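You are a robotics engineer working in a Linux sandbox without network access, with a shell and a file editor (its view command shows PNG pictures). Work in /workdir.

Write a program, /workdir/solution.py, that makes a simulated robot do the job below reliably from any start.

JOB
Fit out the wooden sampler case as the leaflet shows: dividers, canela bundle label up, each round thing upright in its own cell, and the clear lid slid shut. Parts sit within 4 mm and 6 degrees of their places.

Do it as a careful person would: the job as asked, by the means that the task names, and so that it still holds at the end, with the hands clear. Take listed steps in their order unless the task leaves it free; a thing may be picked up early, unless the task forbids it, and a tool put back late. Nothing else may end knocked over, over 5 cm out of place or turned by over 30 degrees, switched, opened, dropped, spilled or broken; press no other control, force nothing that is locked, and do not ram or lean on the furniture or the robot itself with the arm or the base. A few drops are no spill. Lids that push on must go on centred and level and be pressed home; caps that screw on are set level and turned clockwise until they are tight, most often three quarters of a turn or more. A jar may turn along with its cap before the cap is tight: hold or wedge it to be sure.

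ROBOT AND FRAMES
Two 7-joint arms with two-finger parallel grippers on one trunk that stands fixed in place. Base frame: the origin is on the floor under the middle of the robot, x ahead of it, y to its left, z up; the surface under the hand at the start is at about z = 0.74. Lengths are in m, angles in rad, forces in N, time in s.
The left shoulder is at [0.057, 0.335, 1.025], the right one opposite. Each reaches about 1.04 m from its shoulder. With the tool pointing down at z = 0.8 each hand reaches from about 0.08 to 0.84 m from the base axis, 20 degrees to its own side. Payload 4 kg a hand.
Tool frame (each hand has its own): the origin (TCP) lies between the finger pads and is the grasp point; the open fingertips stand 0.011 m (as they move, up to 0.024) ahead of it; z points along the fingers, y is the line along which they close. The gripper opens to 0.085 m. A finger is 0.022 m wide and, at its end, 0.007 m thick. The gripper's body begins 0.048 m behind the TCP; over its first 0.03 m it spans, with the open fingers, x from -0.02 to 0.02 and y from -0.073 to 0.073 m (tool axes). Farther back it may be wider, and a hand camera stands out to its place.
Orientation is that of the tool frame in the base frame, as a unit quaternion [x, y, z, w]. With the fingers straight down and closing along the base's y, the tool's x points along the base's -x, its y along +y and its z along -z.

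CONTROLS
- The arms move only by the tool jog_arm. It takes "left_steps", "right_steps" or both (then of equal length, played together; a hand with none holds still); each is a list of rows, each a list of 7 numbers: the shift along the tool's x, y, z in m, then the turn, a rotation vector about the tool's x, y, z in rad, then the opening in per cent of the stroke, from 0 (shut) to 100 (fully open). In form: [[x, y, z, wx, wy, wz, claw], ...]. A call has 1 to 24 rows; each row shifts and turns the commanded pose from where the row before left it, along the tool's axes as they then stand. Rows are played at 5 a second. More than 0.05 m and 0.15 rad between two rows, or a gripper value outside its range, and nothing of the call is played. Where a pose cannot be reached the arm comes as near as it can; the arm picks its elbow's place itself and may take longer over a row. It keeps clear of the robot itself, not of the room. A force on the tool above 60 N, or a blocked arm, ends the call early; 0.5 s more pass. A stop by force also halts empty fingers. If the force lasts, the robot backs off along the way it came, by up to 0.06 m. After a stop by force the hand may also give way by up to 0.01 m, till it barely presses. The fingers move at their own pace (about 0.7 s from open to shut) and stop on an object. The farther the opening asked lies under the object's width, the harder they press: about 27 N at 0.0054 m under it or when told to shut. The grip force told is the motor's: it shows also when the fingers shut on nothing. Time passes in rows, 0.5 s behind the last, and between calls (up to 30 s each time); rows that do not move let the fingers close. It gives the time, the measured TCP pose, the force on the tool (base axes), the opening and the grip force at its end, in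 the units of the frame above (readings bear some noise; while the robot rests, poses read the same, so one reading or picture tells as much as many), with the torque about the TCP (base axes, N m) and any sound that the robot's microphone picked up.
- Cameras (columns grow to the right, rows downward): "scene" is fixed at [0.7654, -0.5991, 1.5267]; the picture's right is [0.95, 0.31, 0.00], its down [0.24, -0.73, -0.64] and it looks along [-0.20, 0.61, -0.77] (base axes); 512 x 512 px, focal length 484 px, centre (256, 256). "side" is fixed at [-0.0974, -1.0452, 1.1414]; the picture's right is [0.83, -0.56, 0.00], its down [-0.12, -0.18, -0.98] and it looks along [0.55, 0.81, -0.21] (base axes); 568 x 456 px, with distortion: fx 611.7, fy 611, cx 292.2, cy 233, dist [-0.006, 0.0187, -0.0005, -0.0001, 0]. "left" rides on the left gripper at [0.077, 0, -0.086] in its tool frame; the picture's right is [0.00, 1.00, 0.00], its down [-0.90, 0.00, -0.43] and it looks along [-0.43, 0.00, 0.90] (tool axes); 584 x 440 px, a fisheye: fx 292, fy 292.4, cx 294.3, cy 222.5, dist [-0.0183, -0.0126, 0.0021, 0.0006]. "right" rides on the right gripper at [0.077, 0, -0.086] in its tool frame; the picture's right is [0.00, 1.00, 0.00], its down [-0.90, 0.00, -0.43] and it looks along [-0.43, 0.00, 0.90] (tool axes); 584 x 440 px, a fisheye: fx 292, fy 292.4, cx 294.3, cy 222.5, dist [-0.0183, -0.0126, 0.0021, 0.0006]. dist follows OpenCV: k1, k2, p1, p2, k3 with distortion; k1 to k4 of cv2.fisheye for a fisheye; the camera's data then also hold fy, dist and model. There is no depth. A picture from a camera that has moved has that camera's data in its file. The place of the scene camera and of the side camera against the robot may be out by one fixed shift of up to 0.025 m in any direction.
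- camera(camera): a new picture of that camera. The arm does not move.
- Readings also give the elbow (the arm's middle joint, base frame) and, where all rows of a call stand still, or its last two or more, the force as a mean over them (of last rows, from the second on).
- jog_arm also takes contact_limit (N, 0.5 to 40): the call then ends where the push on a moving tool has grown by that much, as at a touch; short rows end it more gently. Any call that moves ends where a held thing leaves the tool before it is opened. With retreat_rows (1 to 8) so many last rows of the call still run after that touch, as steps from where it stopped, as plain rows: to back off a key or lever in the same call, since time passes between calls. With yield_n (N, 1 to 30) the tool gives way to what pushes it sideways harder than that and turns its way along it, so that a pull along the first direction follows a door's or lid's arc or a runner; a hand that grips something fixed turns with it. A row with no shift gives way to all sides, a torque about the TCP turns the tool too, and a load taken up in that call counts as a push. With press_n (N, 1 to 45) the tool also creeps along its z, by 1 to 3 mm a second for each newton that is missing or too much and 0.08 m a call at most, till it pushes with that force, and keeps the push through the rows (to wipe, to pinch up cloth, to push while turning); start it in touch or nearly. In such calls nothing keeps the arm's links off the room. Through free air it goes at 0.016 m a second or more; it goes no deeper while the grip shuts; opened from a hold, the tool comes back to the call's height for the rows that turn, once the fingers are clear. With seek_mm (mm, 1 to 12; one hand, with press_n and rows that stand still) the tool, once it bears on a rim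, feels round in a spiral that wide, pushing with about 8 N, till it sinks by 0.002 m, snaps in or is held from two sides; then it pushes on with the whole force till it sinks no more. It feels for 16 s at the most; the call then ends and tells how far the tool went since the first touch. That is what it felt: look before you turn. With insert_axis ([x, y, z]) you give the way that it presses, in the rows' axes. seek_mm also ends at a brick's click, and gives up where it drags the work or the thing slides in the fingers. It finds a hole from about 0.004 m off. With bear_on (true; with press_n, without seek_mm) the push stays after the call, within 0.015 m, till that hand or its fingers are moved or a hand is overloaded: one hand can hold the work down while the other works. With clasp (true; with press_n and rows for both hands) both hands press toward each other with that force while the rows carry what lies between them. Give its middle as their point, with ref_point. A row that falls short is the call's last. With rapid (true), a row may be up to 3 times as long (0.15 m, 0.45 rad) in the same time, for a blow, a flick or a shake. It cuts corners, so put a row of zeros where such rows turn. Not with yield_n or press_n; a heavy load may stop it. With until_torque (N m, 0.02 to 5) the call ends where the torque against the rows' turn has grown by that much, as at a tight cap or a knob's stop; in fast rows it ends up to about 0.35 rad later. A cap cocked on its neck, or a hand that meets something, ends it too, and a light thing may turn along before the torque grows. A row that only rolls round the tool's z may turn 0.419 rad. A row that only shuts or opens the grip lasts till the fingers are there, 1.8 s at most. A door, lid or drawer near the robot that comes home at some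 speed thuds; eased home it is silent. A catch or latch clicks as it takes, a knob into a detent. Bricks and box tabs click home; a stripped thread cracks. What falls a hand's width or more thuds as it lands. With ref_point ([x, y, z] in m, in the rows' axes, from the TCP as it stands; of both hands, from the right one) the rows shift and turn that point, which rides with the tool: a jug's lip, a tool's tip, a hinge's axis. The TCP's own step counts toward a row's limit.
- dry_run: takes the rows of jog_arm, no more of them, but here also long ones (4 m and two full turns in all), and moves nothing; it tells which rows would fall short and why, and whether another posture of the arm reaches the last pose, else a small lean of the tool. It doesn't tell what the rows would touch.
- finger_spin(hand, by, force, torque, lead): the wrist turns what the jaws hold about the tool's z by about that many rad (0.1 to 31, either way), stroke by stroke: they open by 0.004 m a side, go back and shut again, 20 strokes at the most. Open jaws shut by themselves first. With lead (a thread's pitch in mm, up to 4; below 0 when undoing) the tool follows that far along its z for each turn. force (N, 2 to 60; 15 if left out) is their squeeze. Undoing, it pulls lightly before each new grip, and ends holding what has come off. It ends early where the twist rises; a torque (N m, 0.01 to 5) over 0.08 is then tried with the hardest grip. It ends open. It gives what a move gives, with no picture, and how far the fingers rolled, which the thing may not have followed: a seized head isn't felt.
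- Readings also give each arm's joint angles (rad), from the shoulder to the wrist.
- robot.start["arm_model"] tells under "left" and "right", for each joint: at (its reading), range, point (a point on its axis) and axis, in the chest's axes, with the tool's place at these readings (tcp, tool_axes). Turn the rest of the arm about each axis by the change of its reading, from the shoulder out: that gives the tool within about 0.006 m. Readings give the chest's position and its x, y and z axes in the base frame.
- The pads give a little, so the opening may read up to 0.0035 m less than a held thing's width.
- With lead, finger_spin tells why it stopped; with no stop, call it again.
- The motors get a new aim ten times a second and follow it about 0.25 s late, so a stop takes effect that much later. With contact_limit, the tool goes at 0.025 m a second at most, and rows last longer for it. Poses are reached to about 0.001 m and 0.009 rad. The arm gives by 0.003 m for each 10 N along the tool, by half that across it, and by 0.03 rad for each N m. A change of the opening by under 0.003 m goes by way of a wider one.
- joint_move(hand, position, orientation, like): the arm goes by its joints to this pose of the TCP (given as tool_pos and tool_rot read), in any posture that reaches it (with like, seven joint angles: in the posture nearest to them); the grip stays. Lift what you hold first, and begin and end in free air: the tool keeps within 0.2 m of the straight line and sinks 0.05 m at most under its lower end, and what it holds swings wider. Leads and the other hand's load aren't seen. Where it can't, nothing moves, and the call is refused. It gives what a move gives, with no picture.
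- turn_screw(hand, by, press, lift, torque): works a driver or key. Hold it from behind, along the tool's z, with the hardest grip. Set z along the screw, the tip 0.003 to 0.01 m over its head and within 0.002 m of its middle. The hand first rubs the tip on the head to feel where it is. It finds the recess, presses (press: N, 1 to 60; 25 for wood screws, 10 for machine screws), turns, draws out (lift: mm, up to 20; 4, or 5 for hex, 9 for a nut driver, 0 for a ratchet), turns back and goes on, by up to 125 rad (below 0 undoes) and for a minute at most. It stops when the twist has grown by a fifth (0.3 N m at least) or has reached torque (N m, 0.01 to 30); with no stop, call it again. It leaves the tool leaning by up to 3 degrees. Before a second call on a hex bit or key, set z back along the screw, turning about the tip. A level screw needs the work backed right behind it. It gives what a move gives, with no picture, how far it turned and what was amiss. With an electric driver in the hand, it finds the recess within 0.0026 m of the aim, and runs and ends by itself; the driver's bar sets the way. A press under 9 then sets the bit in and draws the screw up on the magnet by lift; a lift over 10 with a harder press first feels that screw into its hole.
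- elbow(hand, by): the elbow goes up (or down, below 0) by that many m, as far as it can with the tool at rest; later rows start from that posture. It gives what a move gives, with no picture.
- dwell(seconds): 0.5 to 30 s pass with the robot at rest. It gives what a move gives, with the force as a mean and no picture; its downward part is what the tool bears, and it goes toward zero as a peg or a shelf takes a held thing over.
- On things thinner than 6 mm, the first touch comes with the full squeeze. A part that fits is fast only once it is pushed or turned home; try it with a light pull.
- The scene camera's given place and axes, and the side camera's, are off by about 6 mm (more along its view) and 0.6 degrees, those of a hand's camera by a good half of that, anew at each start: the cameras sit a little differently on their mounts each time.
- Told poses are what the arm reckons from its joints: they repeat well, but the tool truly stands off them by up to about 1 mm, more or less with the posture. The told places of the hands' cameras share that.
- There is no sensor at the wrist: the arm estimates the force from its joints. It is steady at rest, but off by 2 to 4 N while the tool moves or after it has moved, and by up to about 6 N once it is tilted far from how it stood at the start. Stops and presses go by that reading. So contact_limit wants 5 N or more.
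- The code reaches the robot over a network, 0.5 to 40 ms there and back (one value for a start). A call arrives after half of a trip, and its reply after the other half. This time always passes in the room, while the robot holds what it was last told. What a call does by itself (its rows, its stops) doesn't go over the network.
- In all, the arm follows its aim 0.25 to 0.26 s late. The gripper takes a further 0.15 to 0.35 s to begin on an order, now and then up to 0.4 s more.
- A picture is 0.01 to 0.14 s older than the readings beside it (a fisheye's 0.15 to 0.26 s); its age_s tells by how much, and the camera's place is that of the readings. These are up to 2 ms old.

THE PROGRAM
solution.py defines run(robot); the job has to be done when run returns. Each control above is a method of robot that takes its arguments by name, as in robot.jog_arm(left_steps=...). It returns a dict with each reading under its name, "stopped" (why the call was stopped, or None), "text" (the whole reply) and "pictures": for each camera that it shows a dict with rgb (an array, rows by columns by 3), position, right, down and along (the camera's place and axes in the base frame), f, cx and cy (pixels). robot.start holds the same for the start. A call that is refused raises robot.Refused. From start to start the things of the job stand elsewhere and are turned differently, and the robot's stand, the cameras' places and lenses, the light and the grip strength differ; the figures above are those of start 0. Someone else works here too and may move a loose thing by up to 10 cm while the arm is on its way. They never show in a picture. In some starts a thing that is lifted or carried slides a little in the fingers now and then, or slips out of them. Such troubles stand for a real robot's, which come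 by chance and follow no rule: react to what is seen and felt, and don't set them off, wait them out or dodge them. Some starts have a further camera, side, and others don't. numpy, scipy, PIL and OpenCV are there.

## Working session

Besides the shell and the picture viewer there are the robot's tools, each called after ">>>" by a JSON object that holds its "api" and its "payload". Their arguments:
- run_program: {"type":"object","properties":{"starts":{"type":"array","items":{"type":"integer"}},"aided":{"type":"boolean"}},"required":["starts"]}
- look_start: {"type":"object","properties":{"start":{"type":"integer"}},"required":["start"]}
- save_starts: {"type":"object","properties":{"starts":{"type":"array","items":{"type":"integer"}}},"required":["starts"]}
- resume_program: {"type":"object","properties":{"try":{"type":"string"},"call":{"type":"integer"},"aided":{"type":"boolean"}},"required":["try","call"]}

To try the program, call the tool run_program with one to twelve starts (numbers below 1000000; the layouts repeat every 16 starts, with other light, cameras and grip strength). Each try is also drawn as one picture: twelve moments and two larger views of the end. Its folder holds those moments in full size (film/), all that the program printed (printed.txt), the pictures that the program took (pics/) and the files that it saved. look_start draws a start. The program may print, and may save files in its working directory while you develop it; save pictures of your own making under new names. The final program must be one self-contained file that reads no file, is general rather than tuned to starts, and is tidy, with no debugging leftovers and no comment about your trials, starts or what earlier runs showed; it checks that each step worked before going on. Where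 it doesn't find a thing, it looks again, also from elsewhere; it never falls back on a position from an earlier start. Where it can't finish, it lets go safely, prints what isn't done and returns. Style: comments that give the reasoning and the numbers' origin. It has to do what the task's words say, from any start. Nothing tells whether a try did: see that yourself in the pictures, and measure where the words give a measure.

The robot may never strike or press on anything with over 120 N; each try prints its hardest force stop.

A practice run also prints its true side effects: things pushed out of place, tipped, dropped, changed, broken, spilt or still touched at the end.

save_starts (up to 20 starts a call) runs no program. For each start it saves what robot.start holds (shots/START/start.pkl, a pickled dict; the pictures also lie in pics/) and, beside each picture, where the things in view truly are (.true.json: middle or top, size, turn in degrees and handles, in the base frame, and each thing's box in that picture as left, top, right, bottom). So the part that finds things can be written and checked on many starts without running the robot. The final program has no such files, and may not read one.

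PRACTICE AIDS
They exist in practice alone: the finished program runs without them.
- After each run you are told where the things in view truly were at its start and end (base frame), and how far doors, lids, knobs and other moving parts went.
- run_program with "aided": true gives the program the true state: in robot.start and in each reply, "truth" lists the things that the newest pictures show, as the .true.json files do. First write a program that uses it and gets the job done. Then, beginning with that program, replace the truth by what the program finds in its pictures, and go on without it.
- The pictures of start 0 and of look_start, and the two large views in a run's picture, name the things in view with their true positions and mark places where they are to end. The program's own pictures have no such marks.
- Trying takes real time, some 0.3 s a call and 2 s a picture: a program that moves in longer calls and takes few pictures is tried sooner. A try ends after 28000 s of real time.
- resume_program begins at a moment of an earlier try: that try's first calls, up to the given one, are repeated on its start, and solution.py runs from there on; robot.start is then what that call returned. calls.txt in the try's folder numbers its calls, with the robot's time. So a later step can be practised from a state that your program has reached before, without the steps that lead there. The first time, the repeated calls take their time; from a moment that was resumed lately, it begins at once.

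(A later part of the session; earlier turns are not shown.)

```bash
cd /workdir/src; wc -l *.py; cat f_job.py
```

```text
   174 a_geometry.py
   218 b_camera.py
   210 b_fit.py
   334 c_arm.py
   429 d_things.py
   362 e_plan.py
   726 f_job.py
  2453 total


# ---------------------------------------------------------------- the job

class Job:
    def __init__(self, robot):
        self.robot, self.room = robot, Room()
        self.right, self.left = self.room.arms = [Arm(robot, side, self.room) for side in ('right', 'left')]
        self.busy = self.right      # the arm that is at work
        self.surveys = 0
        self.failed_pinches = []

    # ------------------------------------------------------------ looking

    def park(self, arm):
        if np.linalg.norm(arm.lack(arm.berth)[:3]) > 0.02:
            arm.travel(arm.berth)

    def engage(self, arm):
        self.park(arm.other)
        self.busy = arm
        return arm

    def survey(self):
        """Pictures of the whole table from 0.3 m above it, each time from other places."""
        back, aside = ((0, 0), (0.08, -0.06), (0.04, 0.05))[self.surveys % 3]
        self.surveys += 1
        views = []
        for arm, x, y, azimuth in ((self.right, 0.56, -0.2, 90), (self.left, 0.56, 0.28, -90),
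                                   (self.left, 0.55, 0.28, 0), (self.right, 0.58, -0.05, 0)):
            # At first both hands may stay out, each on its own side.
            if len(views) == 3 or arm.other.tool[1, 3] * np.sign(y) > -0.14:
                self.engage(arm)
            arm.travel(hand_pose((x - back, y + aside, 1.05), azimuth * DEG), claw=STROKE)
            arm.straighten()
            arm.run([], rest=2)
            views.append(arm.look())
        return views

    def vantage(self, target, offsets, arms=None):
        """A picture of a point from one of the offsets, or as near to one as a camera can come."""
        arms = [arm for arm in self.room.arms if arm.load] or arms or self.room.arms
        options = []
        for arm, offset, (back, up), azimuth, tilt in itertools.product(
                arms, offsets, ((0, 0), (0.05, 0.02), (0.1, 0.05), (0.2, 0.05)),
                np.radians(range(0, 360, 30)), np.radians([0, 20])):
            eye = target + offset + up * UP + back * unit(np.r_[(0.5, 0) - target[:2], 0])
            T = hand_pose(eye, azimuth, tilt) @ pose(-CAMERA[:3, 3])
            astray = np.arccos(unit(target - eye) @ (T @ CAMERA)[:3, 2])
            options.append((3 * astray ** 2 + 20 * back + 2 * tilt + 0.5 * np.linalg.norm(arm.lack(T)[:3])
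                            + arm.strain(T), arm, T))
        for cost, arm, T in sorted(options, key=lambda option: option[0]):
            if cost < np.inf and burden(arm, T, STROKE, arm.load) < 1.5 and arm.posture(T) is not None:
                self.engage(arm).travel(T, claw=None if arm.load else STROKE)
                return arm.look()
        raise Setback('no camera can get there')

    def seek(self, thing, views):
        """The pose of a thing that stands on the table; if the views don't show it, others are taken."""
        for aside in (-0.08, 0.08, 0):
            T = self.room.find(thing, views)
            if T is not None:
                return T
            views = ([self.vantage(thing.centre, [(0, aside, 0.3)])] if self.right.load or self.left.load
                     else self.survey())
        raise Setback(f'the {thing.name} is nowhere to be seen')

    def take_stock(self):
        room = self.room
        views = [arm.look() for arm in room.arms] + self.survey()
        room.map_table(views)
        group = [views, self.seek(room.case, views)]
        calibrate([group], room.arms)
        room.case.pose = group[1]
        room.map_table(views)
        room.leaflet.pose = room.find_leaflet(views)
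        room.put(room.holder, self.seek(room.holder, views))
        for part in (*room.pots, room.bundle, room.lid):
            T = room.find(part, views)
            part.pose, part.lost = (room.case.pose, True) if T is None else (T, False)
        room.lid.pose = room.face_lid(views, room.lid.pose)
        self.study_case(group)

    def study_case(self, group):
        """Close pictures by both hands: they tell the case's front from its back and calibrate the cameras."""
        room, case, ways = self.room, self.room.case, []

        def both_ways(views):
            return [(views, *room.refit(case, views, case.pose @ pose(turn=a * UP), case.slack(12 * MM, 4 * DEG)))
                    for a in (0, np.pi)]

        for arm in room.arms:
            views = [self.vantage(case.centre, [(0, 0, 0.19) + side * case.pose[:3, 1]
                                                for side in (-0.06, 0.06)], [arm])]
            ways.append(both_ways(views))
            if max(agree for *_, agree in ways[-1]) < 0.8:
                self.watch(case, views[0])
                ways[-1] = both_ways(views)
        say('case', np.round([[f[2] for f in w] for w in ways], 2).tolist())
        groups = [[views, T] for views, T, _ in max(zip(*ways), key=lambda fits: sum(f[2] for f in fits))]
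        group[1] = nearest(group[1], groups[0][1], np.pi)
        calibrate([group, *groups], room.arms)
        case.pose = groups[-1][1]

    def watch(self, thing, view):
        """Note where a thing stands now. Returns how far that is from where it was thought to be."""
        room, least = self.room, self.room.convincing(thing)
        T, agree = room.follow(thing, [view])
        if agree < 0.75 and thing is room.case:
            # A part that sticks on its way in takes the case along.
            far, better = room.follow(thing, [view], 32 * MM, 6 * DEG)
            T, agree = (far, better) if better > max(agree + 0.1, 0.72) else (T, agree)
        note('watch', thing, T, agree)
        # In poor light, faint edges are enough if they are just where they should be.
        if agree < (0.3 if thing.distance(T) < 2.5 * MM else least):
            # A load hides too much of the picture for a search.
            T = room.find(thing, [view], sure=True) if thing.face and least > 0.5 and not self.busy.load else None
            if T is None:
                raise Setback(f'the {thing.name} is not where it was', lost=thing)
        moved = thing.distance(T)
        room.put(thing, T)
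        return moved

    def check_load(self, arm, view):
        """Measure whether the load has slid along the pads. Returns how far."""
        part = arm.load
        if arm.opening < arm.width - 4 * MM:
            raise Setback(f'the {part.name} sits badly in the fingers')
        seen = part.pose @ arm.bias
        still = self.room.refit(part, [view], seen, freedoms(x=0.3 * MM, z=0.3 * MM))[1]
        T, agree = self.room.refit(part, [view], seen, freedoms(x=4 * MM, z=11 * MM))
        T = T @ inv(arm.bias)
        note('load%.2f' % still, part, T, agree)
        slid = np.linalg.norm(T[:3, 3] - part.pose[:3, 3])
        # The camera sees a divider edge-on, which tells too little; that one is checked by touch.
        if slid < 2.5 * MM or agree < still + 0.1 or part in self.room.dividers:
            return 0.0
        part.pose, arm.grasp = T, inv(arm.tool) @ T
        return slid

    def locate(self, part, unsure):
        """Find a part that has fallen or was moved, whichever way it lies; `unsure` things may have moved too."""
        # Until a hand has it again, any find may be a mistake, so every other search starts afresh.
        if part.searches % 2 == 0:
            part.pose = part.missed_at = part.missed_at if part.searches else part.pose
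        part.searches += 1
        room, below = self.room, part.centre * (1, 1, 0) + TABLE * UP
        near = [self.vantage(below, [(0, 0, 0.28)])]
        for thing in unsure:
            if np.linalg.norm((thing.centre - below)[:2]) < 0.2 and near[0].holds(near[0].project(thing.centre)):
                self.watch(thing, near[0])
        last = part.pose
        stood = part.upright and last[2, 3] < TABLE + 9 * MM or part is room.lid and room.in_grooves()
        if stood and self.still_stands(part, near):
            return
        # A second view, from another side at each search, tells heights and shows a board that stands on edge.
        aside = pose(turn=(yaw_of(last) + 0.5 + part.searches) * UP)[:3, 0]
        near.append(self.vantage(below, [side * aside + 0.22 * UP for side in (0.12, -0.12)]))
        for reach, standing in ((0.22, False), (0.22, True), (2.0, True), (2.0, False)):
            views = near if reach < 1 else self.survey() if standing else views
            part.pose = last
            T = part.face and room.find(part, views) if standing else room.trace(part, views, reach, sure=False)
            if T is not None:
                part.pose = T
                T = self.examine(part, near[:reach < 1])
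            if T is not None:
                part.pose, part.lost = T, False
                note('located', part, part.pose, 0)
                return
        part.pose = last
        raise Setback(f'the {part.name} is nowhere to be seen')

    def still_stands(self, part, views):
        """Whether a part that was not seen to fall stands where it did, or else somewhere on the mat."""
        room, last = self.room, part.pose
        T, agree = room.follow(part, views)
        note('still', part, T, agree)
        part.lost = agree < room.convincing(part) + 0.1
        for wide in (False, True):
            if part.lost and part.face and (T := room.find(part, self.survey() if wide else views)) is not None:
                part.pose = T
                views = [self.vantage(part.centre, [(0, 0, 0.2)])]
                T, agree = room.follow(part, views)
                note('moved', part, T, agree)
                part.pose, part.lost = last, agree < 0.7
        if not part.lost:
            part.pose = room.face_lid(views, T) if part is room.lid and not room.in_grooves() else T
        return not part.lost

    def examine(self, part, views):
        """The pose of a part that was glimpsed, from slanting views of a pot's ends or a long part's sides."""
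        room, seen = self.room, []
        for _ in range(3):
            axis = np.cross(part.pose[:3, 0], UP) if part.period else part.pose[:3, 2] * (1, 1, 0)
            axis = unit(axis) if np.linalg.norm(axis) > 0.5 else np.array([0., 1., 0.])
            if any(abs(axis @ other) > 0.75 for other in seen):
                break
            seen.append(axis)
            views = views + [self.vantage(part.centre, [side * axis + 0.16 * UP]) for side in (0.12, -0.12)]
            T = room.trace(part, views, part.body.radius + 0.04, sure=True)
            if T is None:
                return None
            part.pose = T
        part.pose = room.rested(part, room.right_way_up(part, views, part.pose))
        T = room.follow(part, views, 4 * MM, 2 * DEG)[0] if part.upright else part.pose
        return room.face_lid(views, T) if part is room.lid else T

    def verify(self, part, view):
        """Measure where a part stands in the case; if it seems out of place, a look from straight above decides."""
        room = self.room
        self.watch(room.case, view)
        T, agree = room.follow(part, [view])
        note('watch', part, T, agree)
        if agree > room.convincing(part) and room.in_place(part, T=T):
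            part.pose = T
            return
        view = self.vantage(part.centre, [(0, 0, 0.17)])
        self.watch(room.case, view)
        self.watch(part, view)
        if not room.in_place(part):
            part.fitted = False
            raise Setback(f'the {part.name} is not in its place')

    def review(self):
        """Look once more at all that stands loose in the case; the dividers are locked in their notches."""
        room = self.room
        view = self.vantage(room.case.centre, [(0, 0, 0.2) + side * room.case.pose[:3, 1] for side in (-0.05, 0.05)])
        for part in (room.bundle, *room.pots):
            self.verify(part, view)

    # ------------------------------------------------------------ taking and setting down

    def seize(self, arm, part, grip, width, doubt=0):
        arm.play([], claw=0, rest=1)
        # The pads give by up to 3.5 mm, and a part is not equally wide everywhere.
        if not max(width - 6 * MM - doubt, EMPTY) < arm.opening < width + 2 * MM + doubt:
            raise Setback(f'the {part.name} is not in the fingers', lost=part)
        # The pads centre the part and square it; along them it stays where it stood.
        arm.load, arm.width, arm.grasp = part, width, inv(grip)
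        arm.grasp[[0, 2], 3] = (inv(arm.tool) @ part.pose)[[0, 2], 3]
        part.pose, part.searches = arm.tool @ arm.grasp, 0

    def take(self, part, placing=True):
        """Take hold of a part that stands upright. Returns the way that was chosen."""
        room, hold = self.room, part.hold
        for _ in range(4):
            way = choose(room, part, placing)
            if way is None:
                raise Setback(f'no hand can reach the {part.name}')
            arm = self.engage(way.arm)
            arm.travel(lifted(way.pick(part), hold.depth + 25 * MM), claw=hold.width + SPARE)
            view = arm.look()
            # One divider looks like the next, so it is the holder that tells which is which.
            if part in room.inside(room.holder) and self.watch(room.holder, view) > 10 * MM:
                continue
            if self.watch(part, view) < 10 * MM:
                break
        else:
            raise Setback(f'the {part.name} does not hold still', lost=part)
        goal = way.pick(part)
        arm.settle(lifted(goal, hold.depth + 4 * MM))
        if arm.descend(goal) > 2 * MM:
            raise Setback(f'the fingers met something above the {part.name}', lost=part)
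        self.seize(arm, part, way.grip, hold.width)
        return way

    def fetch(self, part, placing=True):
        """Take a part and lift it; a picture notes how it sits in the fingers, for later comparison."""
        way = self.take(part, placing)
        arm = way.arm
        seen = self.room.refit(part, [arm.look()], part.pose, freedoms(x=2 * MM, z=2 * MM))[0]
        arm.bias = inv(part.pose) @ seen
        arm.rise(20 * MM)
        return way

    def over(self, arm, spot, foot):
        """The tool pose that holds the load over a spot in the case's frame, its foot so high over the table."""
        return lifted(self.room.case.pose @ spot, foot - spot[2, 3]) @ inv(arm.grasp)

    def steady(self, arm):
        """Whether a picture finds the case and the load where they were thought to be."""
        view = arm.look()
        return self.watch(self.room.case, view) + self.check_load(arm, view) < 3 * MM

    def carry(self, arm, spot):
        """Bring the load over a spot, 19 mm above the case's rim."""
        for _ in range(4):
            arm.travel(self.over(arm, spot, 75 * MM))
            if self.steady(arm):
                break
        goal = self.over(arm, spot, spot[2, 3])
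        if arm.strain(goal) == np.inf or self.room.clearance(apply(goal, WRIST.skin), arm.load) < 5 * MM:
< truncated lines 301-424 >
...etween it and the bundle: it slides down between the pads.
        self.let_go(arm, lifted(self.room.case.pose @ spot, FLOOR - spot[2, 3]))
        self.rub(arm, 0, 2.5 * MM)
        self.withdraw(arm)
        self.tamp(part)

    def set_short(self, way):
        """It has 1 mm of play between the front wall and the plain divider, so it goes down along the wall."""
        clear = pose((0, 4 * MM, 0)) @ way.spot
        self.carry(way.arm, clear)
        self.hover(way.arm, clear, 34 * MM)
        way.arm.settle(self.over(way.arm, pose((0, -1 * MM, 0)) @ way.spot, 34 * MM), pace=0.05)
        self.seat(way)

    def lower(self, way):
        arm, spot = way.arm, way.spot
        self.carry(arm, spot)
        self.hover(arm, spot, 33 * MM)
        # A part that has slid down in the fingers meets the floor early, which does no harm.
        if arm.descend(self.over(arm, spot, spot[2, 3])) > 12 * MM:
            raise Setback(f'the {arm.load.name} met something on its way down')

    def set_pot(self, way):
        self.lower(way)
        self.let_go(way.arm, lifted(self.room.case.pose @ way.spot, FLOOR - way.spot[2, 3]))

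    def set_lid(self, way):
        """The plate has 3 mm of play between the cheeks: one edge goes in first, and guides the other."""
        arm, spot = way.arm, way.spot

        def tool(side, outward, roll, height):
            edge = pose((side * 96 * MM, 0, 0))
            T = spot @ pose((side * outward, 0, height)) @ edge @ pose(turn=(0, side * roll, 0)) @ inv(edge)
            return self.over(arm, T, T[2, 3])

        # Near its shut place the camera has the whole case in view.
        self.carry(arm, pose((0, 0.8 * LID_TRAVEL, 0)) @ spot)
        side = min((1, -1), key=lambda side: arm.strain(tool(side, 0, 4 * DEG, 0.06)))
        arm.move(tool(side, -6 * MM, 4 * DEG, 18 * MM), rest=2, pace=0.5)
        self.check_load(arm, arm.look())
        arm.settle(tool(side, -6 * MM, 4 * DEG, 18 * MM))
        # Midway up the 10 mm cheek, the low edge is brought to bear on it; the case gives way.
        if arm.descend(tool(side, -6 * MM, 4 * DEG, 4 * MM)) > 2 * MM:
            raise Setback('the lid met something above the ledge')
        arm.settle(tool(side, 4 * MM, 4 * DEG, 4 * MM), pace=0.1)
        arm.move(arm.onward(arm.lack(tool(side, 4 * MM, 0, 2 * MM))), rest=1, pace=0.1)
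        self.check_load(arm, arm.look())
        self.slide_lid(arm)

    def slide_lid(self, arm):
        """Slide the lid home from wherever it lies on the ledge."""
        room, case, lid = self.room, self.room.case, self.room.lid

        def gap():
            return room.misplacement(lid)[1]

        # Held by its grooves alone it would bind, so it is carried until over half of it is in.
        while gap() > 60 * MM:
            arm.settle(self.over(arm, pose((0, -gap(), 0)) @ lid.place, LEDGE), pace=0.1)
            short, view = arm.press(case.pose[:3, 1] * 30 * MM), arm.look()
            note('pushed', lid, lid.pose, short / MM)
            self.check_load(arm, view)
            if short + self.watch(case, view) > 10 * MM:
                raise Setback('the lid has jammed')
        # One pad pushes it the rest of the way; once it is shut, the case slides along.
        self.let_go(arm, lid.pose, 3 * MM)
        arm.press(case.pose[:3, 1] * (gap() + 4 * MM))
        lid.pose = case.pose @ lid.place
        arm.move(pose(case.pose[:3, 1] * -1.5 * MM) @ arm.aim)

    def feel_lid(self):
        """Were one edge of the plate on top of its lip, the handle would stand 5 mm too high."""
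        lid = self.room.lid
        arm, goal = self.reach_over(lid, lid.pose[:3, 3] + lid.height * UP)
        high = arm.descend(goal, limit=5, pace=0.05)
        note('felt', lid, lid.pose, high / MM)
        self.withdraw(arm)
        if high > 2.5 * MM:
            lid.pose = lifted(lid.pose, min(high, 5 * MM))
            self.take(lid)
            raise Setback('the lid is not in both grooves')

    # ------------------------------------------------------------ moving the case

    def drag_case(self, end):
        """One pull by the rim; the case stays on the table, so nothing in it can fall."""
        room, case = self.room, self.room.case
        plan = best_drag(room, end)
        if plan is None:
            raise Setback('no hand can move the case')
        arm, grip = plan
        self.engage(arm).travel(lifted(case.pose @ grip, 45 * MM), claw=9 * MM + SPARE)
        arm.straighten()
        arm.run([], rest=2)
        if self.watch(case, arm.look()) > 15 * MM:
            raise Setback('the case has been moved')
        arm.settle(lifted(case.pose @ grip, 16 * MM))
        if arm.descend(case.pose @ grip) > 2 * MM:
            raise Setback('the fingers met something above the rim of the case', lost=case)
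        arm.grip(0)
        # The path is that of a hand over the case's middle, so that the case turns on the spot.
        held, pivot = inv(case.pose) @ arm.aim, hand_pose((0, 0, 0), 0)
        stop = arm.play([T @ inv(pivot) @ held for T in glide(case.pose @ pivot, end @ pivot, pace=0.2)], rest=1)
        note('dragged', case, end, arm.opening / MM)
        end = arm.tool @ inv(held) if stop else end
        room.put(case, flat(*end[:2, 3], yaw_of(end)))
        arm.grip(9 * MM + SPARE)
        arm.rise(45 * MM, rest=2)
        self.watch(case, arm.look())

    def move_case(self, site):
        """Shift the case to the site, then turn it there, a quarter turn at most for each grip."""
        case = self.room.case
        path = between(case.pose, site)
        for pot in in_the_way(self.room, path):
            self.put_down(self.fetch(pot, placing=False).arm, path)
        for _ in range(8):
            turn = wrap(yaw_of(site) - yaw_of(case.pose))
            if np.linalg.norm(site[:2, 3] - case.pose[:2, 3]) > 12 * MM:
                self.drag_case(flat(*site[:2, 3], yaw_of(case.pose)))
            elif abs(turn) > 6 * DEG:
                self.drag_case(flat(*site[:2, 3], yaw_of(case.pose) + turn / np.ceil(abs(turn) / (95 * DEG))))
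            else:
                return

    def make_way(self, part):
        """Move the case if the part can't be set in with ease where it stands."""
        room = self.room
        # By the time that the lid goes on, the pots are off the table.
        with room.without(room.pots if part is room.lid else ()):
            way = choose(room, part)
            cost = way.cost if way else np.inf
            site = better_site(room, part, cost) if cost > COMFORT else None
        if site is not None:
            say(part.name, round(cost, 1), 'site', np.round([*site[:2, 3], yaw_of(site) / DEG], 2))
            self.move_case(site)

    # ------------------------------------------------------------ mishaps

    def rake(self, part, point, shift):
        """Shift a part by pressing the shut fingertips on a point of its top."""
        arm, T = self.reach_over(part, point, shift)
        part.lost = True
        arm.descend(lifted(T, -6 * MM), limit=5, pace=0.05)
        # The arm and the fingers give by nearly 2 mm before the part follows.
        end = pose(shift + 1.5 * MM * unit(shift)) @ arm.aim
        arm.play([arm.aim] * 4 + glide(arm.aim, end, pace=0.05), rest=1, press_n=8)
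        # Pressing has let the commanded pose creep along the tool.
        arm.aim = arm.aim @ pose((0, 0, (inv(arm.aim) @ arm.tool)[2, 3]))
        part.pose = pose(shift) @ part.pose
        self.withdraw(arm)

    def hand_over(self, giver):
        """Pass a long part to the other hand, which turns it by a quarter. Returns the arm that holds it."""
        part, taker = giver.load, giver.other
        meeting = best_meeting(giver) if can_pass(giver, inv(giver.grasp)) else None
        if meeting is None:
            return giver
        T, grip, width = meeting
        # The way there can leave an elbow far out, which the long straight moves would take to the wall.
        giver.travel(T @ inv(giver.grasp))
        giver.straighten()
        giver.settle(T @ inv(giver.grasp))
        goal = part.pose @ grip
        taker.travel(goal @ pose((0, 0, -STANDOFF)), claw=width + 2 * SPARE)
        taker.straighten()
        try:
            taker.settle(goal @ pose((0, 0, -40 * MM)))
            giver.run([], rest=1)
            if taker.press(taker.lack(goal)[:3]) > 3 * MM:
                raise Setback(f'the hands met over the {part.name}')
            self.seize(taker, part, grip, width)
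            self.let_go(giver, part.pose, SPARE)
        finally:
            free = giver if taker.load else taker
            free.move(free.aim @ pose((0, 0, -STANDOFF)), claw=free.opening + SPARE * (free is taker), pace=0.5)
        return self.engage(taker)

    def rescue(self, part):
        """Pinch a part as it lies and set it on the mat, nearer to upright; or else make room for that."""
        pinch = best_pinch(self.room, part, self.failed_pinches)
        if pinch is None:
            return self.rake(part, *best_rake(self.room, part))
        arm, grip, width, lean, spare = pinch
        goal = leaning(part.pose @ grip, lean, width)
        say('  pinch', arm.side, 'w%.0f lean %.0f spare %.0f' % (width / MM, lean / DEG, spare / MM), np.round(grip[:3, 2], 2), np.round(apply(grip, (0, 0, fingertip(width))) / MM))
        self.failed_pinches.append(goal)
        self.engage(arm).travel(goal @ pose((0, 0, -45 * MM)), claw=width + spare)
        arm.settle(goal @ pose((0, 0, -45 * MM)))
        # A board that lies on its face offers only 4 mm, so the tips go on until they feel what it lies on.
        beyond = 3 * MM * (part in self.room.dividers and width > part.hold.width)
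        if arm.press(arm.lack(goal)[:3] + beyond * goal[:3, 2], limit=6, pace=0.07) > beyond + 3 * MM:
            raise Setback(f'the fingers met something at the {part.name}', lost=part)
        # Where the bundle lies askew its height may have been taken for its width, which is 5 mm less.
        self.seize(arm, part, grip, width, doubt=5 * MM * (part is self.room.bundle))
        arm.rise(25 * MM, rest=1)
        self.failed_pinches.pop()
        if part.period and rests(part, grip, width)[0][0]:
            arm = self.hand_over(arm)
        self.put_down(arm)
        part.lost = True

    def disengage(self, arm):
        """Take the hand up and out of whatever it was at; a lid must come out of its grooves first."""
        room = self.room
        if arm.load is room.lid and room.in_grooves():
            arm.move(pose(room.case.pose[:3, 1] * (room.misplacement(room.lid)[1] - LID_TRAVEL - 5 * MM)) @ arm.aim,
                     pace=0.15)
        elif not arm.load and arm.claw < arm.opening - EMPTY:
            arm.grip(arm.opening + 5 * MM)
        if not np.allclose(arm.above(arm.aim, 0.06), arm.aim):
            self.withdraw(arm)

    def recover(self):
        """Free the hands, and find all that is lost."""
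        room = self.room
        for arm in room.arms:
            self.disengage(arm)
        unsure = [thing for thing in (room.case, room.holder) if not thing.lost]
        for thing in (room.case, room.holder):
            if thing.lost:
                room.put(thing, self.seek(thing, [self.vantage(thing.centre, [(0, 0, 0.28)])]))
                thing.lost = False
        for arm in room.arms:
            if arm.load:
                self.put_down(arm)
        for part in room.parts:
            if part.lost:
                self.locate(part, unsure)

    # ------------------------------------------------------------ the whole

    def install(self, part):
        """Take an upright part to its place, and look where it has come to stand."""
        room = self.room
        if part is room.lid and room.in_grooves():
            self.slide_lid(self.take(part).arm)
        else:
            # Loose pots creep in their cells when the case is turned, so the lid's way in is cleared before them.
            if part is room.pots[0]:
                self.make_way(room.lid)
            self.make_way(part)
            if part is room.lid and part.pose[2, 3] < TABLE + FLOOR:
                self.review()
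            step = (self.set_bundle if part is room.bundle else self.set_lid if part is room.lid else
                    self.set_pot if part in room.pots else
                    self.set_long if part in room.dividers[:2] else self.set_short)
            step(self.fetch(part))
        self.withdraw(self.busy)
        self.verify(part, self.busy.look())

    def advance(self, part):
        """Whatever brings a part nearer to its place, from how it lies now."""
        room, off = self.room, self.room.misplacement(part)
        if room.in_place(part):
            if part is room.lid:
                self.feel_lid()
            part.fitted, part.searches = True, 0
        elif (part in (room.bundle, *room.pots) and part.upright and room.in_place(part, 19 * MM)
              and abs(off[2]) < 2 * MM):
            shift = part.pose[:3, :3] @ off[:3]
            if part is room.bundle and shift @ room.case.pose[:3, 1] > 2 * MM:
                self.push_bundle()
                part.lost = True
            else:
                self.rake(part, part.top(), shift)
        elif part is room.lid and room.in_grooves() or part.upright and choose(room, part, placing=False):
            self.install(part)
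        else:
            self.rescue(part)

    def attempt(self, action, *arguments):
        """Returns whether the action went through."""
        try:
            action(*arguments)
        except (Setback, self.robot.Refused) as trouble:
            print(f'Setback: {trouble}.')
            say('   at', len(REC.log))
            return False
        return True

    def work(self):
        if not any(self.attempt(self.take_stock) for _ in range(3)):
            return
        # A part takes two rounds if all goes well; a search, a rake or a quarter turn after a fall is one more each.
        rounds = dict.fromkeys(self.room.parts, 20)
        while True:
            part = next((part for part in self.room.parts if not part.fitted), None)
            if part is None or not rounds[part]:
                return
            rounds[part] -= 1
            if self.attempt(self.recover):
                self.attempt(self.advance, part)

    def leave(self, arm):
        """Set down what the hand still holds, and take it out of the way."""
        self.disengage(arm)
        if arm.load and not self.attempt(self.put_down, arm) and arm.load:
            arm.press(-0.3 * UP)
            self.let_go(arm, arm.load.pose, SPARE)
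        self.disengage(arm)
        self.park(arm)


def run(robot):
    job = Job(robot)
    job.work()
    for arm in sorted(job.room.arms, key=lambda arm: not arm.load):
        job.attempt(job.leave, arm)
    undone = [part.name for part in job.room.parts if not part.fitted]
    print('Not in place: ' + ', '.join(undone) + '.' if undone else 'The case is fitted out and shut.')
```

```bash
cd /workdir/src; sed -n 296,428p f_job.py
```

```text
    def sink(self, arm, spot, foot):
        if arm.descend(self.over(arm, spot, foot)) > 2 * MM:
            raise Setback(f'the {arm.load.name} met something on its way into the case')

    def hover(self, arm, spot, foot):
        """Lower the load to just above where it goes in, and aim anew from close by."""
        self.sink(arm, spot, foot)
        for _ in range(3):
            arm.settle(self.over(arm, spot, foot))
            if self.steady(arm):
                return arm.settle(self.over(arm, spot, foot))
            if np.linalg.norm(arm.lack(self.over(arm, spot, foot))[:2]) > 8 * MM:
                break
        raise Setback(f'the case or the {arm.load.name} does not hold still')

    def let_go(self, arm, T, spare=2.5 * MM):
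        part, arm.load = arm.load, None
        part.pose = T
        arm.grip(arm.width + spare)

    def withdraw(self, arm):
        arm.move(arm.above(arm.aim, 0.065), rest=2, pace=0.3)

    def put_down(self, arm, path=()):
        """Set the load on a free place of the mat, as near to upright as the grip allows."""
        arm.straighten()
        part, spot = arm.load, free_spot(arm, path)
        arm.travel(lifted(spot, 25 * MM) @ inv(arm.grasp))
        arm.settle(lifted(spot, 25 * MM) @ inv(arm.grasp))
        arm.descend(lifted(spot, -10 * MM) @ inv(arm.grasp), limit=6, pace=0.05)
        self.let_go(arm, spot, SPARE)
        part.lost = not part.upright
        arm.move(arm.aim @ pose((0, 0, -40 * MM)), pace=0.3)
        self.withdraw(arm)

    def rub(self, arm, down, radius):
        """Circle the hand, pressed down by so much, so that what it bears on finds its notch."""
        base = arm.aim
        ring = [pose((r * np.cos(a), r * np.sin(a), -down)) @ base
                for a, r in zip(np.arange(20) * np.pi / 4, np.minimum(np.linspace(0.5, 1.5, 20), 1) * radius)]
        arm.run([*ring, lifted(base, -down), base])

    def bed(self, arm, goal):
        """Press down to the goal, rubbing where it sticks. Returns whether the tool got there."""
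        for radius in (1.5 * MM, 2.5 * MM, None):
            # The arm gives 0.3 mm a newton, so 3 mm beyond the goal make a firm touch.
            arm.descend(lifted(goal, -3 * MM), limit=8, pace=0.07)
            high = -arm.lack(goal)[2]
            note('bed', self.room.case, self.room.case.pose, high / MM)
            if high < 2.5 * MM or not radius:
                return high < 2.5 * MM
            self.rub(arm, 2 * MM, radius)

    def reach_over(self, part, point, shift=np.zeros(3)):
        """Bring the shut fingertips 30 mm over a point on a part. Returns the arm and its pose at the touch."""
        touch = best_touch(self.room, part, point, shift)
        if touch is None:
            raise Setback(f'no hand can get at the {part.name}', lost=part)
        arm, T = touch
        self.engage(arm).travel(lifted(T, 30 * MM), claw=0)
        arm.settle(lifted(T, 30 * MM))
        return arm, T

    def tamp(self, part):
        """Press a divider home with the shut fingertips, which also tells how high it stands."""
        # The plain one is pressed with the tips 7.5 mm to the front, so that the fingers clear the bundle.
        aside = -7.5 * MM * self.room.case.pose[:3, 1] * (part is self.room.dividers[0])
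        arm, goal = self.reach_over(part, part.pose[:3, 3] + part.height * UP + aside)
        if not self.bed(arm, goal):
            part.pose = lifted(part.pose, -arm.lack(goal)[2] + 1 * MM)
            raise Setback(f'the {part.name} does not go down', lost=part)

    def seat(self, way):
        """Push a divider down into its notches and let it go."""
        arm, part = way.arm, way.arm.load
        home = self.bed(arm, self.over(arm, way.spot, FLOOR))
        self.let_go(arm, self.room.case.pose @ way.spot)
        if not home:
            self.withdraw(arm)
            self.tamp(part)

    # ------------------------------------------------------------ the steps of the leaflet

    def set_bundle(self, way):
        """The fingers need room behind the bundle, so it is set down short and pushed to the back."""
        arm = way.arm
        self.lower(way)
        # It has 2.5 mm of play toward the ribs at each end; a touch of both centres it, as the case gives way.
        middle = arm.aim
        for shift in (3 * MM, -3 * MM, 0):
            arm.move(pose(shift * self.room.case.pose[:3, 0]) @ middle, rest=1, pace=0.05)
        self.let_go(arm, self.room.case.pose @ way.spot)
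        self.withdraw(arm)
        self.push_bundle()

    def push_bundle(self):
        case, bundle = self.room.case, self.room.bundle
        arm, end = best_push(self.room)
        start = pose((0, -22 * MM, 0)) @ end
        self.engage(arm).travel(lifted(case.pose @ start, 0.055), claw=STROKE)
        if self.watch(case, arm.look()) > 10 * MM:
            raise Setback('the case has been moved')
        arm.settle(lifted(case.pose @ start, 0.055))
        if arm.descend(case.pose @ start) > 2 * MM:
            raise Setback('the fingers met something in front of the bundle', lost=bundle)
        arm.move(arm.onward(arm.lack(case.pose @ end)), pace=0.05, rest=1)
        arm.move(pose(-5 * MM * case.pose[:3, 1]) @ arm.aim)
        bundle.pose = nearest(case.pose @ bundle.place, bundle.pose, np.pi)

    def set_long(self, way):
        """It is only 1 mm shorter than the case is wide, so it goes in askew and centres itself as it is squared."""
        arm, spot, part = way.arm, way.spot, way.arm.load
        askew = min((spot @ pose(turn=a * DEG * UP) for a in (15, -15)),
                    key=lambda T: burden(arm, self.over(arm, T, 43 * MM), arm.width, part))
        self.carry(arm, askew)
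        self.sink(arm, askew, 43 * MM)        # 3 mm above the bundle, 3 mm below the groove
        arm.move(arm.onward(arm.lack(self.over(arm, spot, 43 * MM)) * (0, 0, 0, 0, 0, 1)), pace=0.25)
        self.hover(arm, spot, 31 * MM)
        if spot[2, 3] < RIB_TOP:
            return self.seat(way)
        # There is no room for a finger between it and the bundle: it slides down between the pads.
        self.let_go(arm, lifted(self.room.case.pose @ spot, FLOOR - spot[2, 3]))
        self.rub(arm, 0, 2.5 * MM)
        self.withdraw(arm)
        self.tamp(part)

    def set_short(self, way):
        """It has 1 mm of play between the front wall and the plain divider, so it goes down along the wall."""
        clear = pose((0, 4 * MM, 0)) @ way.spot
        self.carry(way.arm, clear)
        self.hover(way.arm, clear, 34 * MM)
        way.arm.settle(self.over(way.arm, pose((0, -1 * MM, 0)) @ way.spot, 34 * MM), pace=0.05)
        self.seat(way)
```

```bash
cd /workdir; sed -n 1,5p runs/036_start318/calls.txt | cut -c1-400; echo ...; sed -n 225,300p runs/036_start318/calls.txt | cut -c1-220
```

```text
1 0.1 s camera
2 0.2 s camera
3 4.0 s jog_arm
4 4.7 s jog_arm
5 5.7 s joint_move
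...
225 414.2 s camera
226 416.7 s jog_arm
227 417.8 s jog_arm
228 419.7 s jog_arm
229 419.7 s camera
230 427.7 s jog_arm
231 427.7 s camera
232 429.5 s jog_arm
233 430.6 s jog_arm
234 432.7 s jog_arm
235 434.3 s jog_arm
236 434.3 s camera
237 435.7 s jog_arm
238 438.8 s jog_arm
239 438.8 s camera
240 442.1 s jog_arm
241 442.1 s camera
242 443.4 s jog_arm
243 445.3 s jog_arm
244 446.5 s jog_arm
245 448.4 s jog_arm
246 448.4 s camera
247 457.7 s jog_arm
248 461.9 s jog_arm
249 461.9 s camera
250 463.6 s jog_arm
251 465.7 s jog_arm
252 467.5 s jog_arm
253 467.5 s camera
254 468.9 s jog_arm
255 472.8 s jog_arm
256 472.8 s camera
257 474.1 s jog_arm
258 477.2 s jog_arm
259 478.3 s jog_arm
260 478.4 s camera
261 479.8 s jog_arm
262 479.8 s camera
263 482.3 s jog_arm
264 483.7 s jog_arm
265 485.6 s jog_arm
266 485.6 s camera
267 488.6 s jog_arm
268 488.6 s camera
269 494.0 s jog_arm
270 498.5 s jog_arm
271 498.5 s camera
272 500.3 s jog_arm
273 502.2 s jog_arm
274 503.3 s jog_arm
275 503.4 s camera
276 504.7 s jog_arm
277 508.7 s jog_arm
278 508.7 s camera
279 511.4 s jog_arm
280 511.4 s camera
281 513.4 s jog_arm
282 515.3 s jog_arm
283 516.9 s jog_arm
284 518.1 s jog_arm
285 519.7 s jog_arm
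286 522.0 s jog_arm
287 522.0 s camera
288 523.7 s jog_arm
289 525.2 s jog_arm
290 526.6 s jog_arm
291 529.1 s jog_arm
292 529.1 s camera
293 531.2 s jog_arm
294 532.4 s jog_arm
295 533.7 s joint_move
296 539.8 s jog_arm
297 542.5 s jog_arm
298 544.4 s jog_arm
299 547.1 s jog_arm
300 548.2 s jog_arm
```

View /workdir/runs/036_start318/film.png

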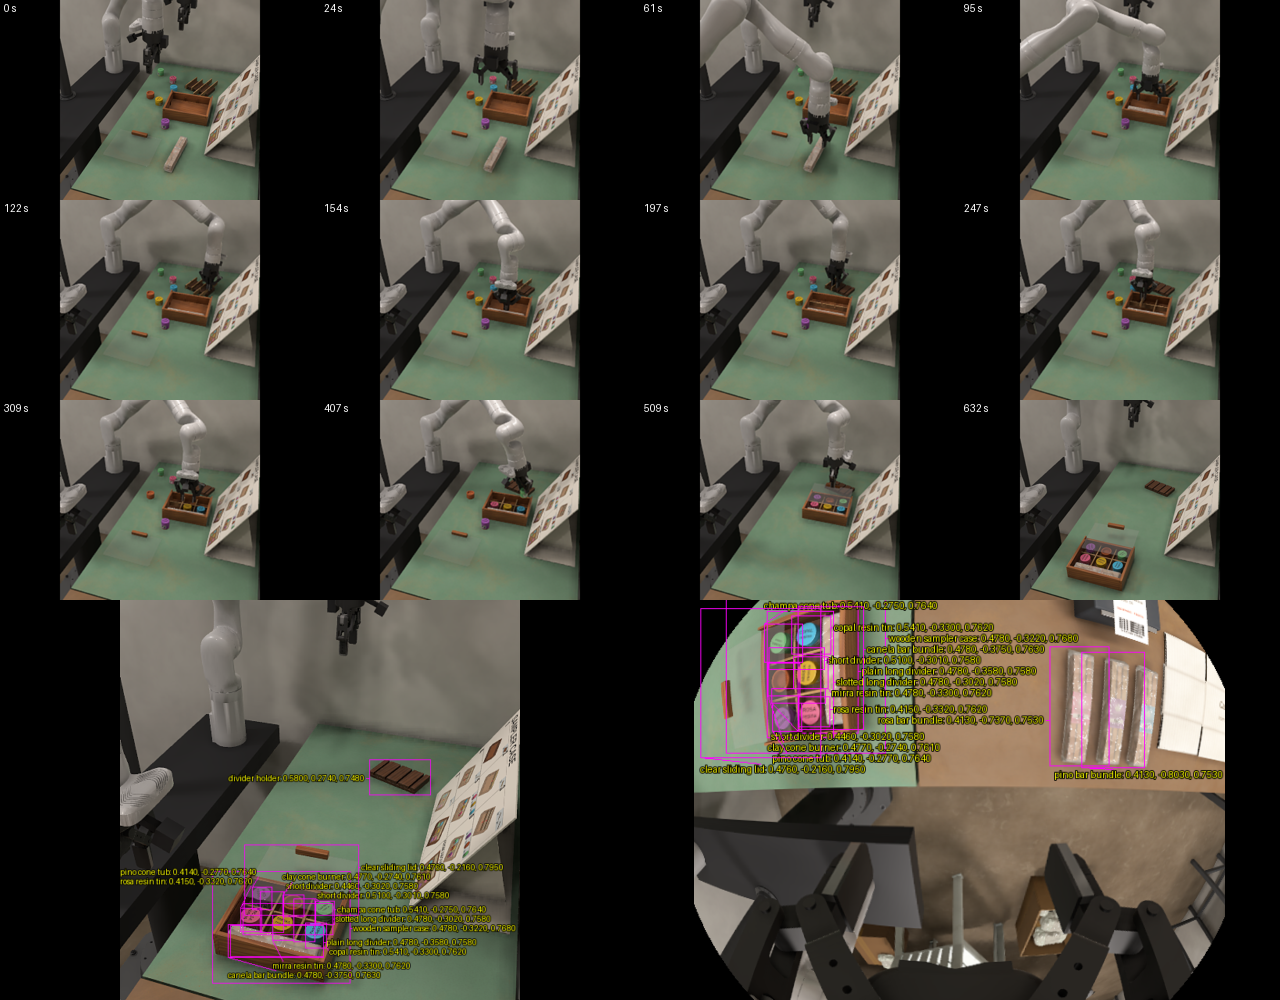

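```bash
cd /workdir; ls runs/036_start318/pics | grep png | sed -n 70,108p | tr '\n' ' '; echo; cat /tmp/tl.py; sed -n 300,372p runs/036_start318/calls.txt | cut -c1-60 | tr '\n' ';'
```

```text
285_left.png 289_right.png 293_right.png 296_right.png 300_right.png 302_right.png 307_right.png 309_right.png 312_left.png 316_left.png 320_left.png 322_left.png 329_left.png 334_left.png 352_left.png 354_left.png 361_right.png 366_left.png 371_left.png 377_right.png 380_right.png 382_right.png 384_right.png 386_right.png 388_right.png 390_right.png 392_right.png 394_right.png 396_right.png 398_right.png 400_right.png 402_right.png 404_right.png 406_right.png 408_right.png 410_right.png 412_right.png 414_right.png 416_right.png 
import sys,cv2,numpy as np,glob
run=sys.argv[1]; ims=[]
for n in sys.argv[2].split(','):
    f=glob.glob(f'/workdir/runs/{run}/pics/{int(n):03d}_*.png')[0]
    im=cv2.imread(f)[:330,60:520].copy(); cv2.putText(im,f.split('/')[-1],(4,20),0,.6,(0,255,255),2); ims.append(im)
while len(ims)%3: ims.append(ims[0]*0)
cv2.imwrite('/tmp/m.png',np.vstack([np.hstack(ims[i:i+3]) for i in range(0,len(ims),3)]))
300 548.2 s jog_arm;301 549.3 s jog_arm;302 550.4 s jog_arm;303 551.5 s jog_arm;304 553.2 s jog_arm;305 554.8 s jog_arm;306 557.1 s jog_arm;307 558.2 s jog_arm;308 562.2 s jog_arm;309 562.3 s camera;310 566.3 s jog_arm;311 566.4 s camera;312 569.9 s jog_arm;313 573.7 s jog_arm;314 574.4 s jog_arm;315 575.5 s joint_move;316 576.4 s jog_arm;317 576.4 s camera;318 580.1 s jog_arm;319 580.8 s jog_arm;320 582.0 s joint_move;321 582.9 s jog_arm;322 582.9 s camera;323 586.6 s jog_arm;324 587.4 s jog_arm;325 588.7 s joint_move;326 589.6 s jog_arm;327 589.6 s camera;328 591.8 s jog_arm;329 595.5 s jog_arm;330 596.2 s jog_arm;331 597.5 s joint_move;332 598.4 s jog_arm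;333 598.4 s camera;334 602.6 s jog_arm;335 602.6 s camera;336 605.0 s jog_arm;337 605.0 s camera;338 607.4 s jog_arm;339 607.4 s camera;340 608.7 s jog_arm;341 608.7 s camera;342 610.0 s jog_arm;343 610.0 s camera;344 611.4 s jog_arm;345 611.4 s camera;346 612.9 s jog_arm;347 612.9 s camera;348 614.2 s jog_arm;349 614.3 s camera;350 615.5 s jog_arm;351 615.5 s camera;352 616.9 s jog_arm;353 616.9 s camera;354 618.3 s jog_arm;355 618.3 s camera;356 619.6 s jog_arm;357 619.7 s camera;358 621.0 s jog_arm;359 621.0 s camera;360 622.3 s jog_arm;361 622.3 s camera;362 623.7 s jog_arm;363 623.7 s camera;364 625.0 s jog_arm;365 625.0 s camera;366 626.4 s jog_arm;367 626.4 s camera;368 627.7 s jog_arm;369 627.7 s camera;370 629.1 s jog_arm;371 629.1 s camera;372 631.6 s jog_arm;
```

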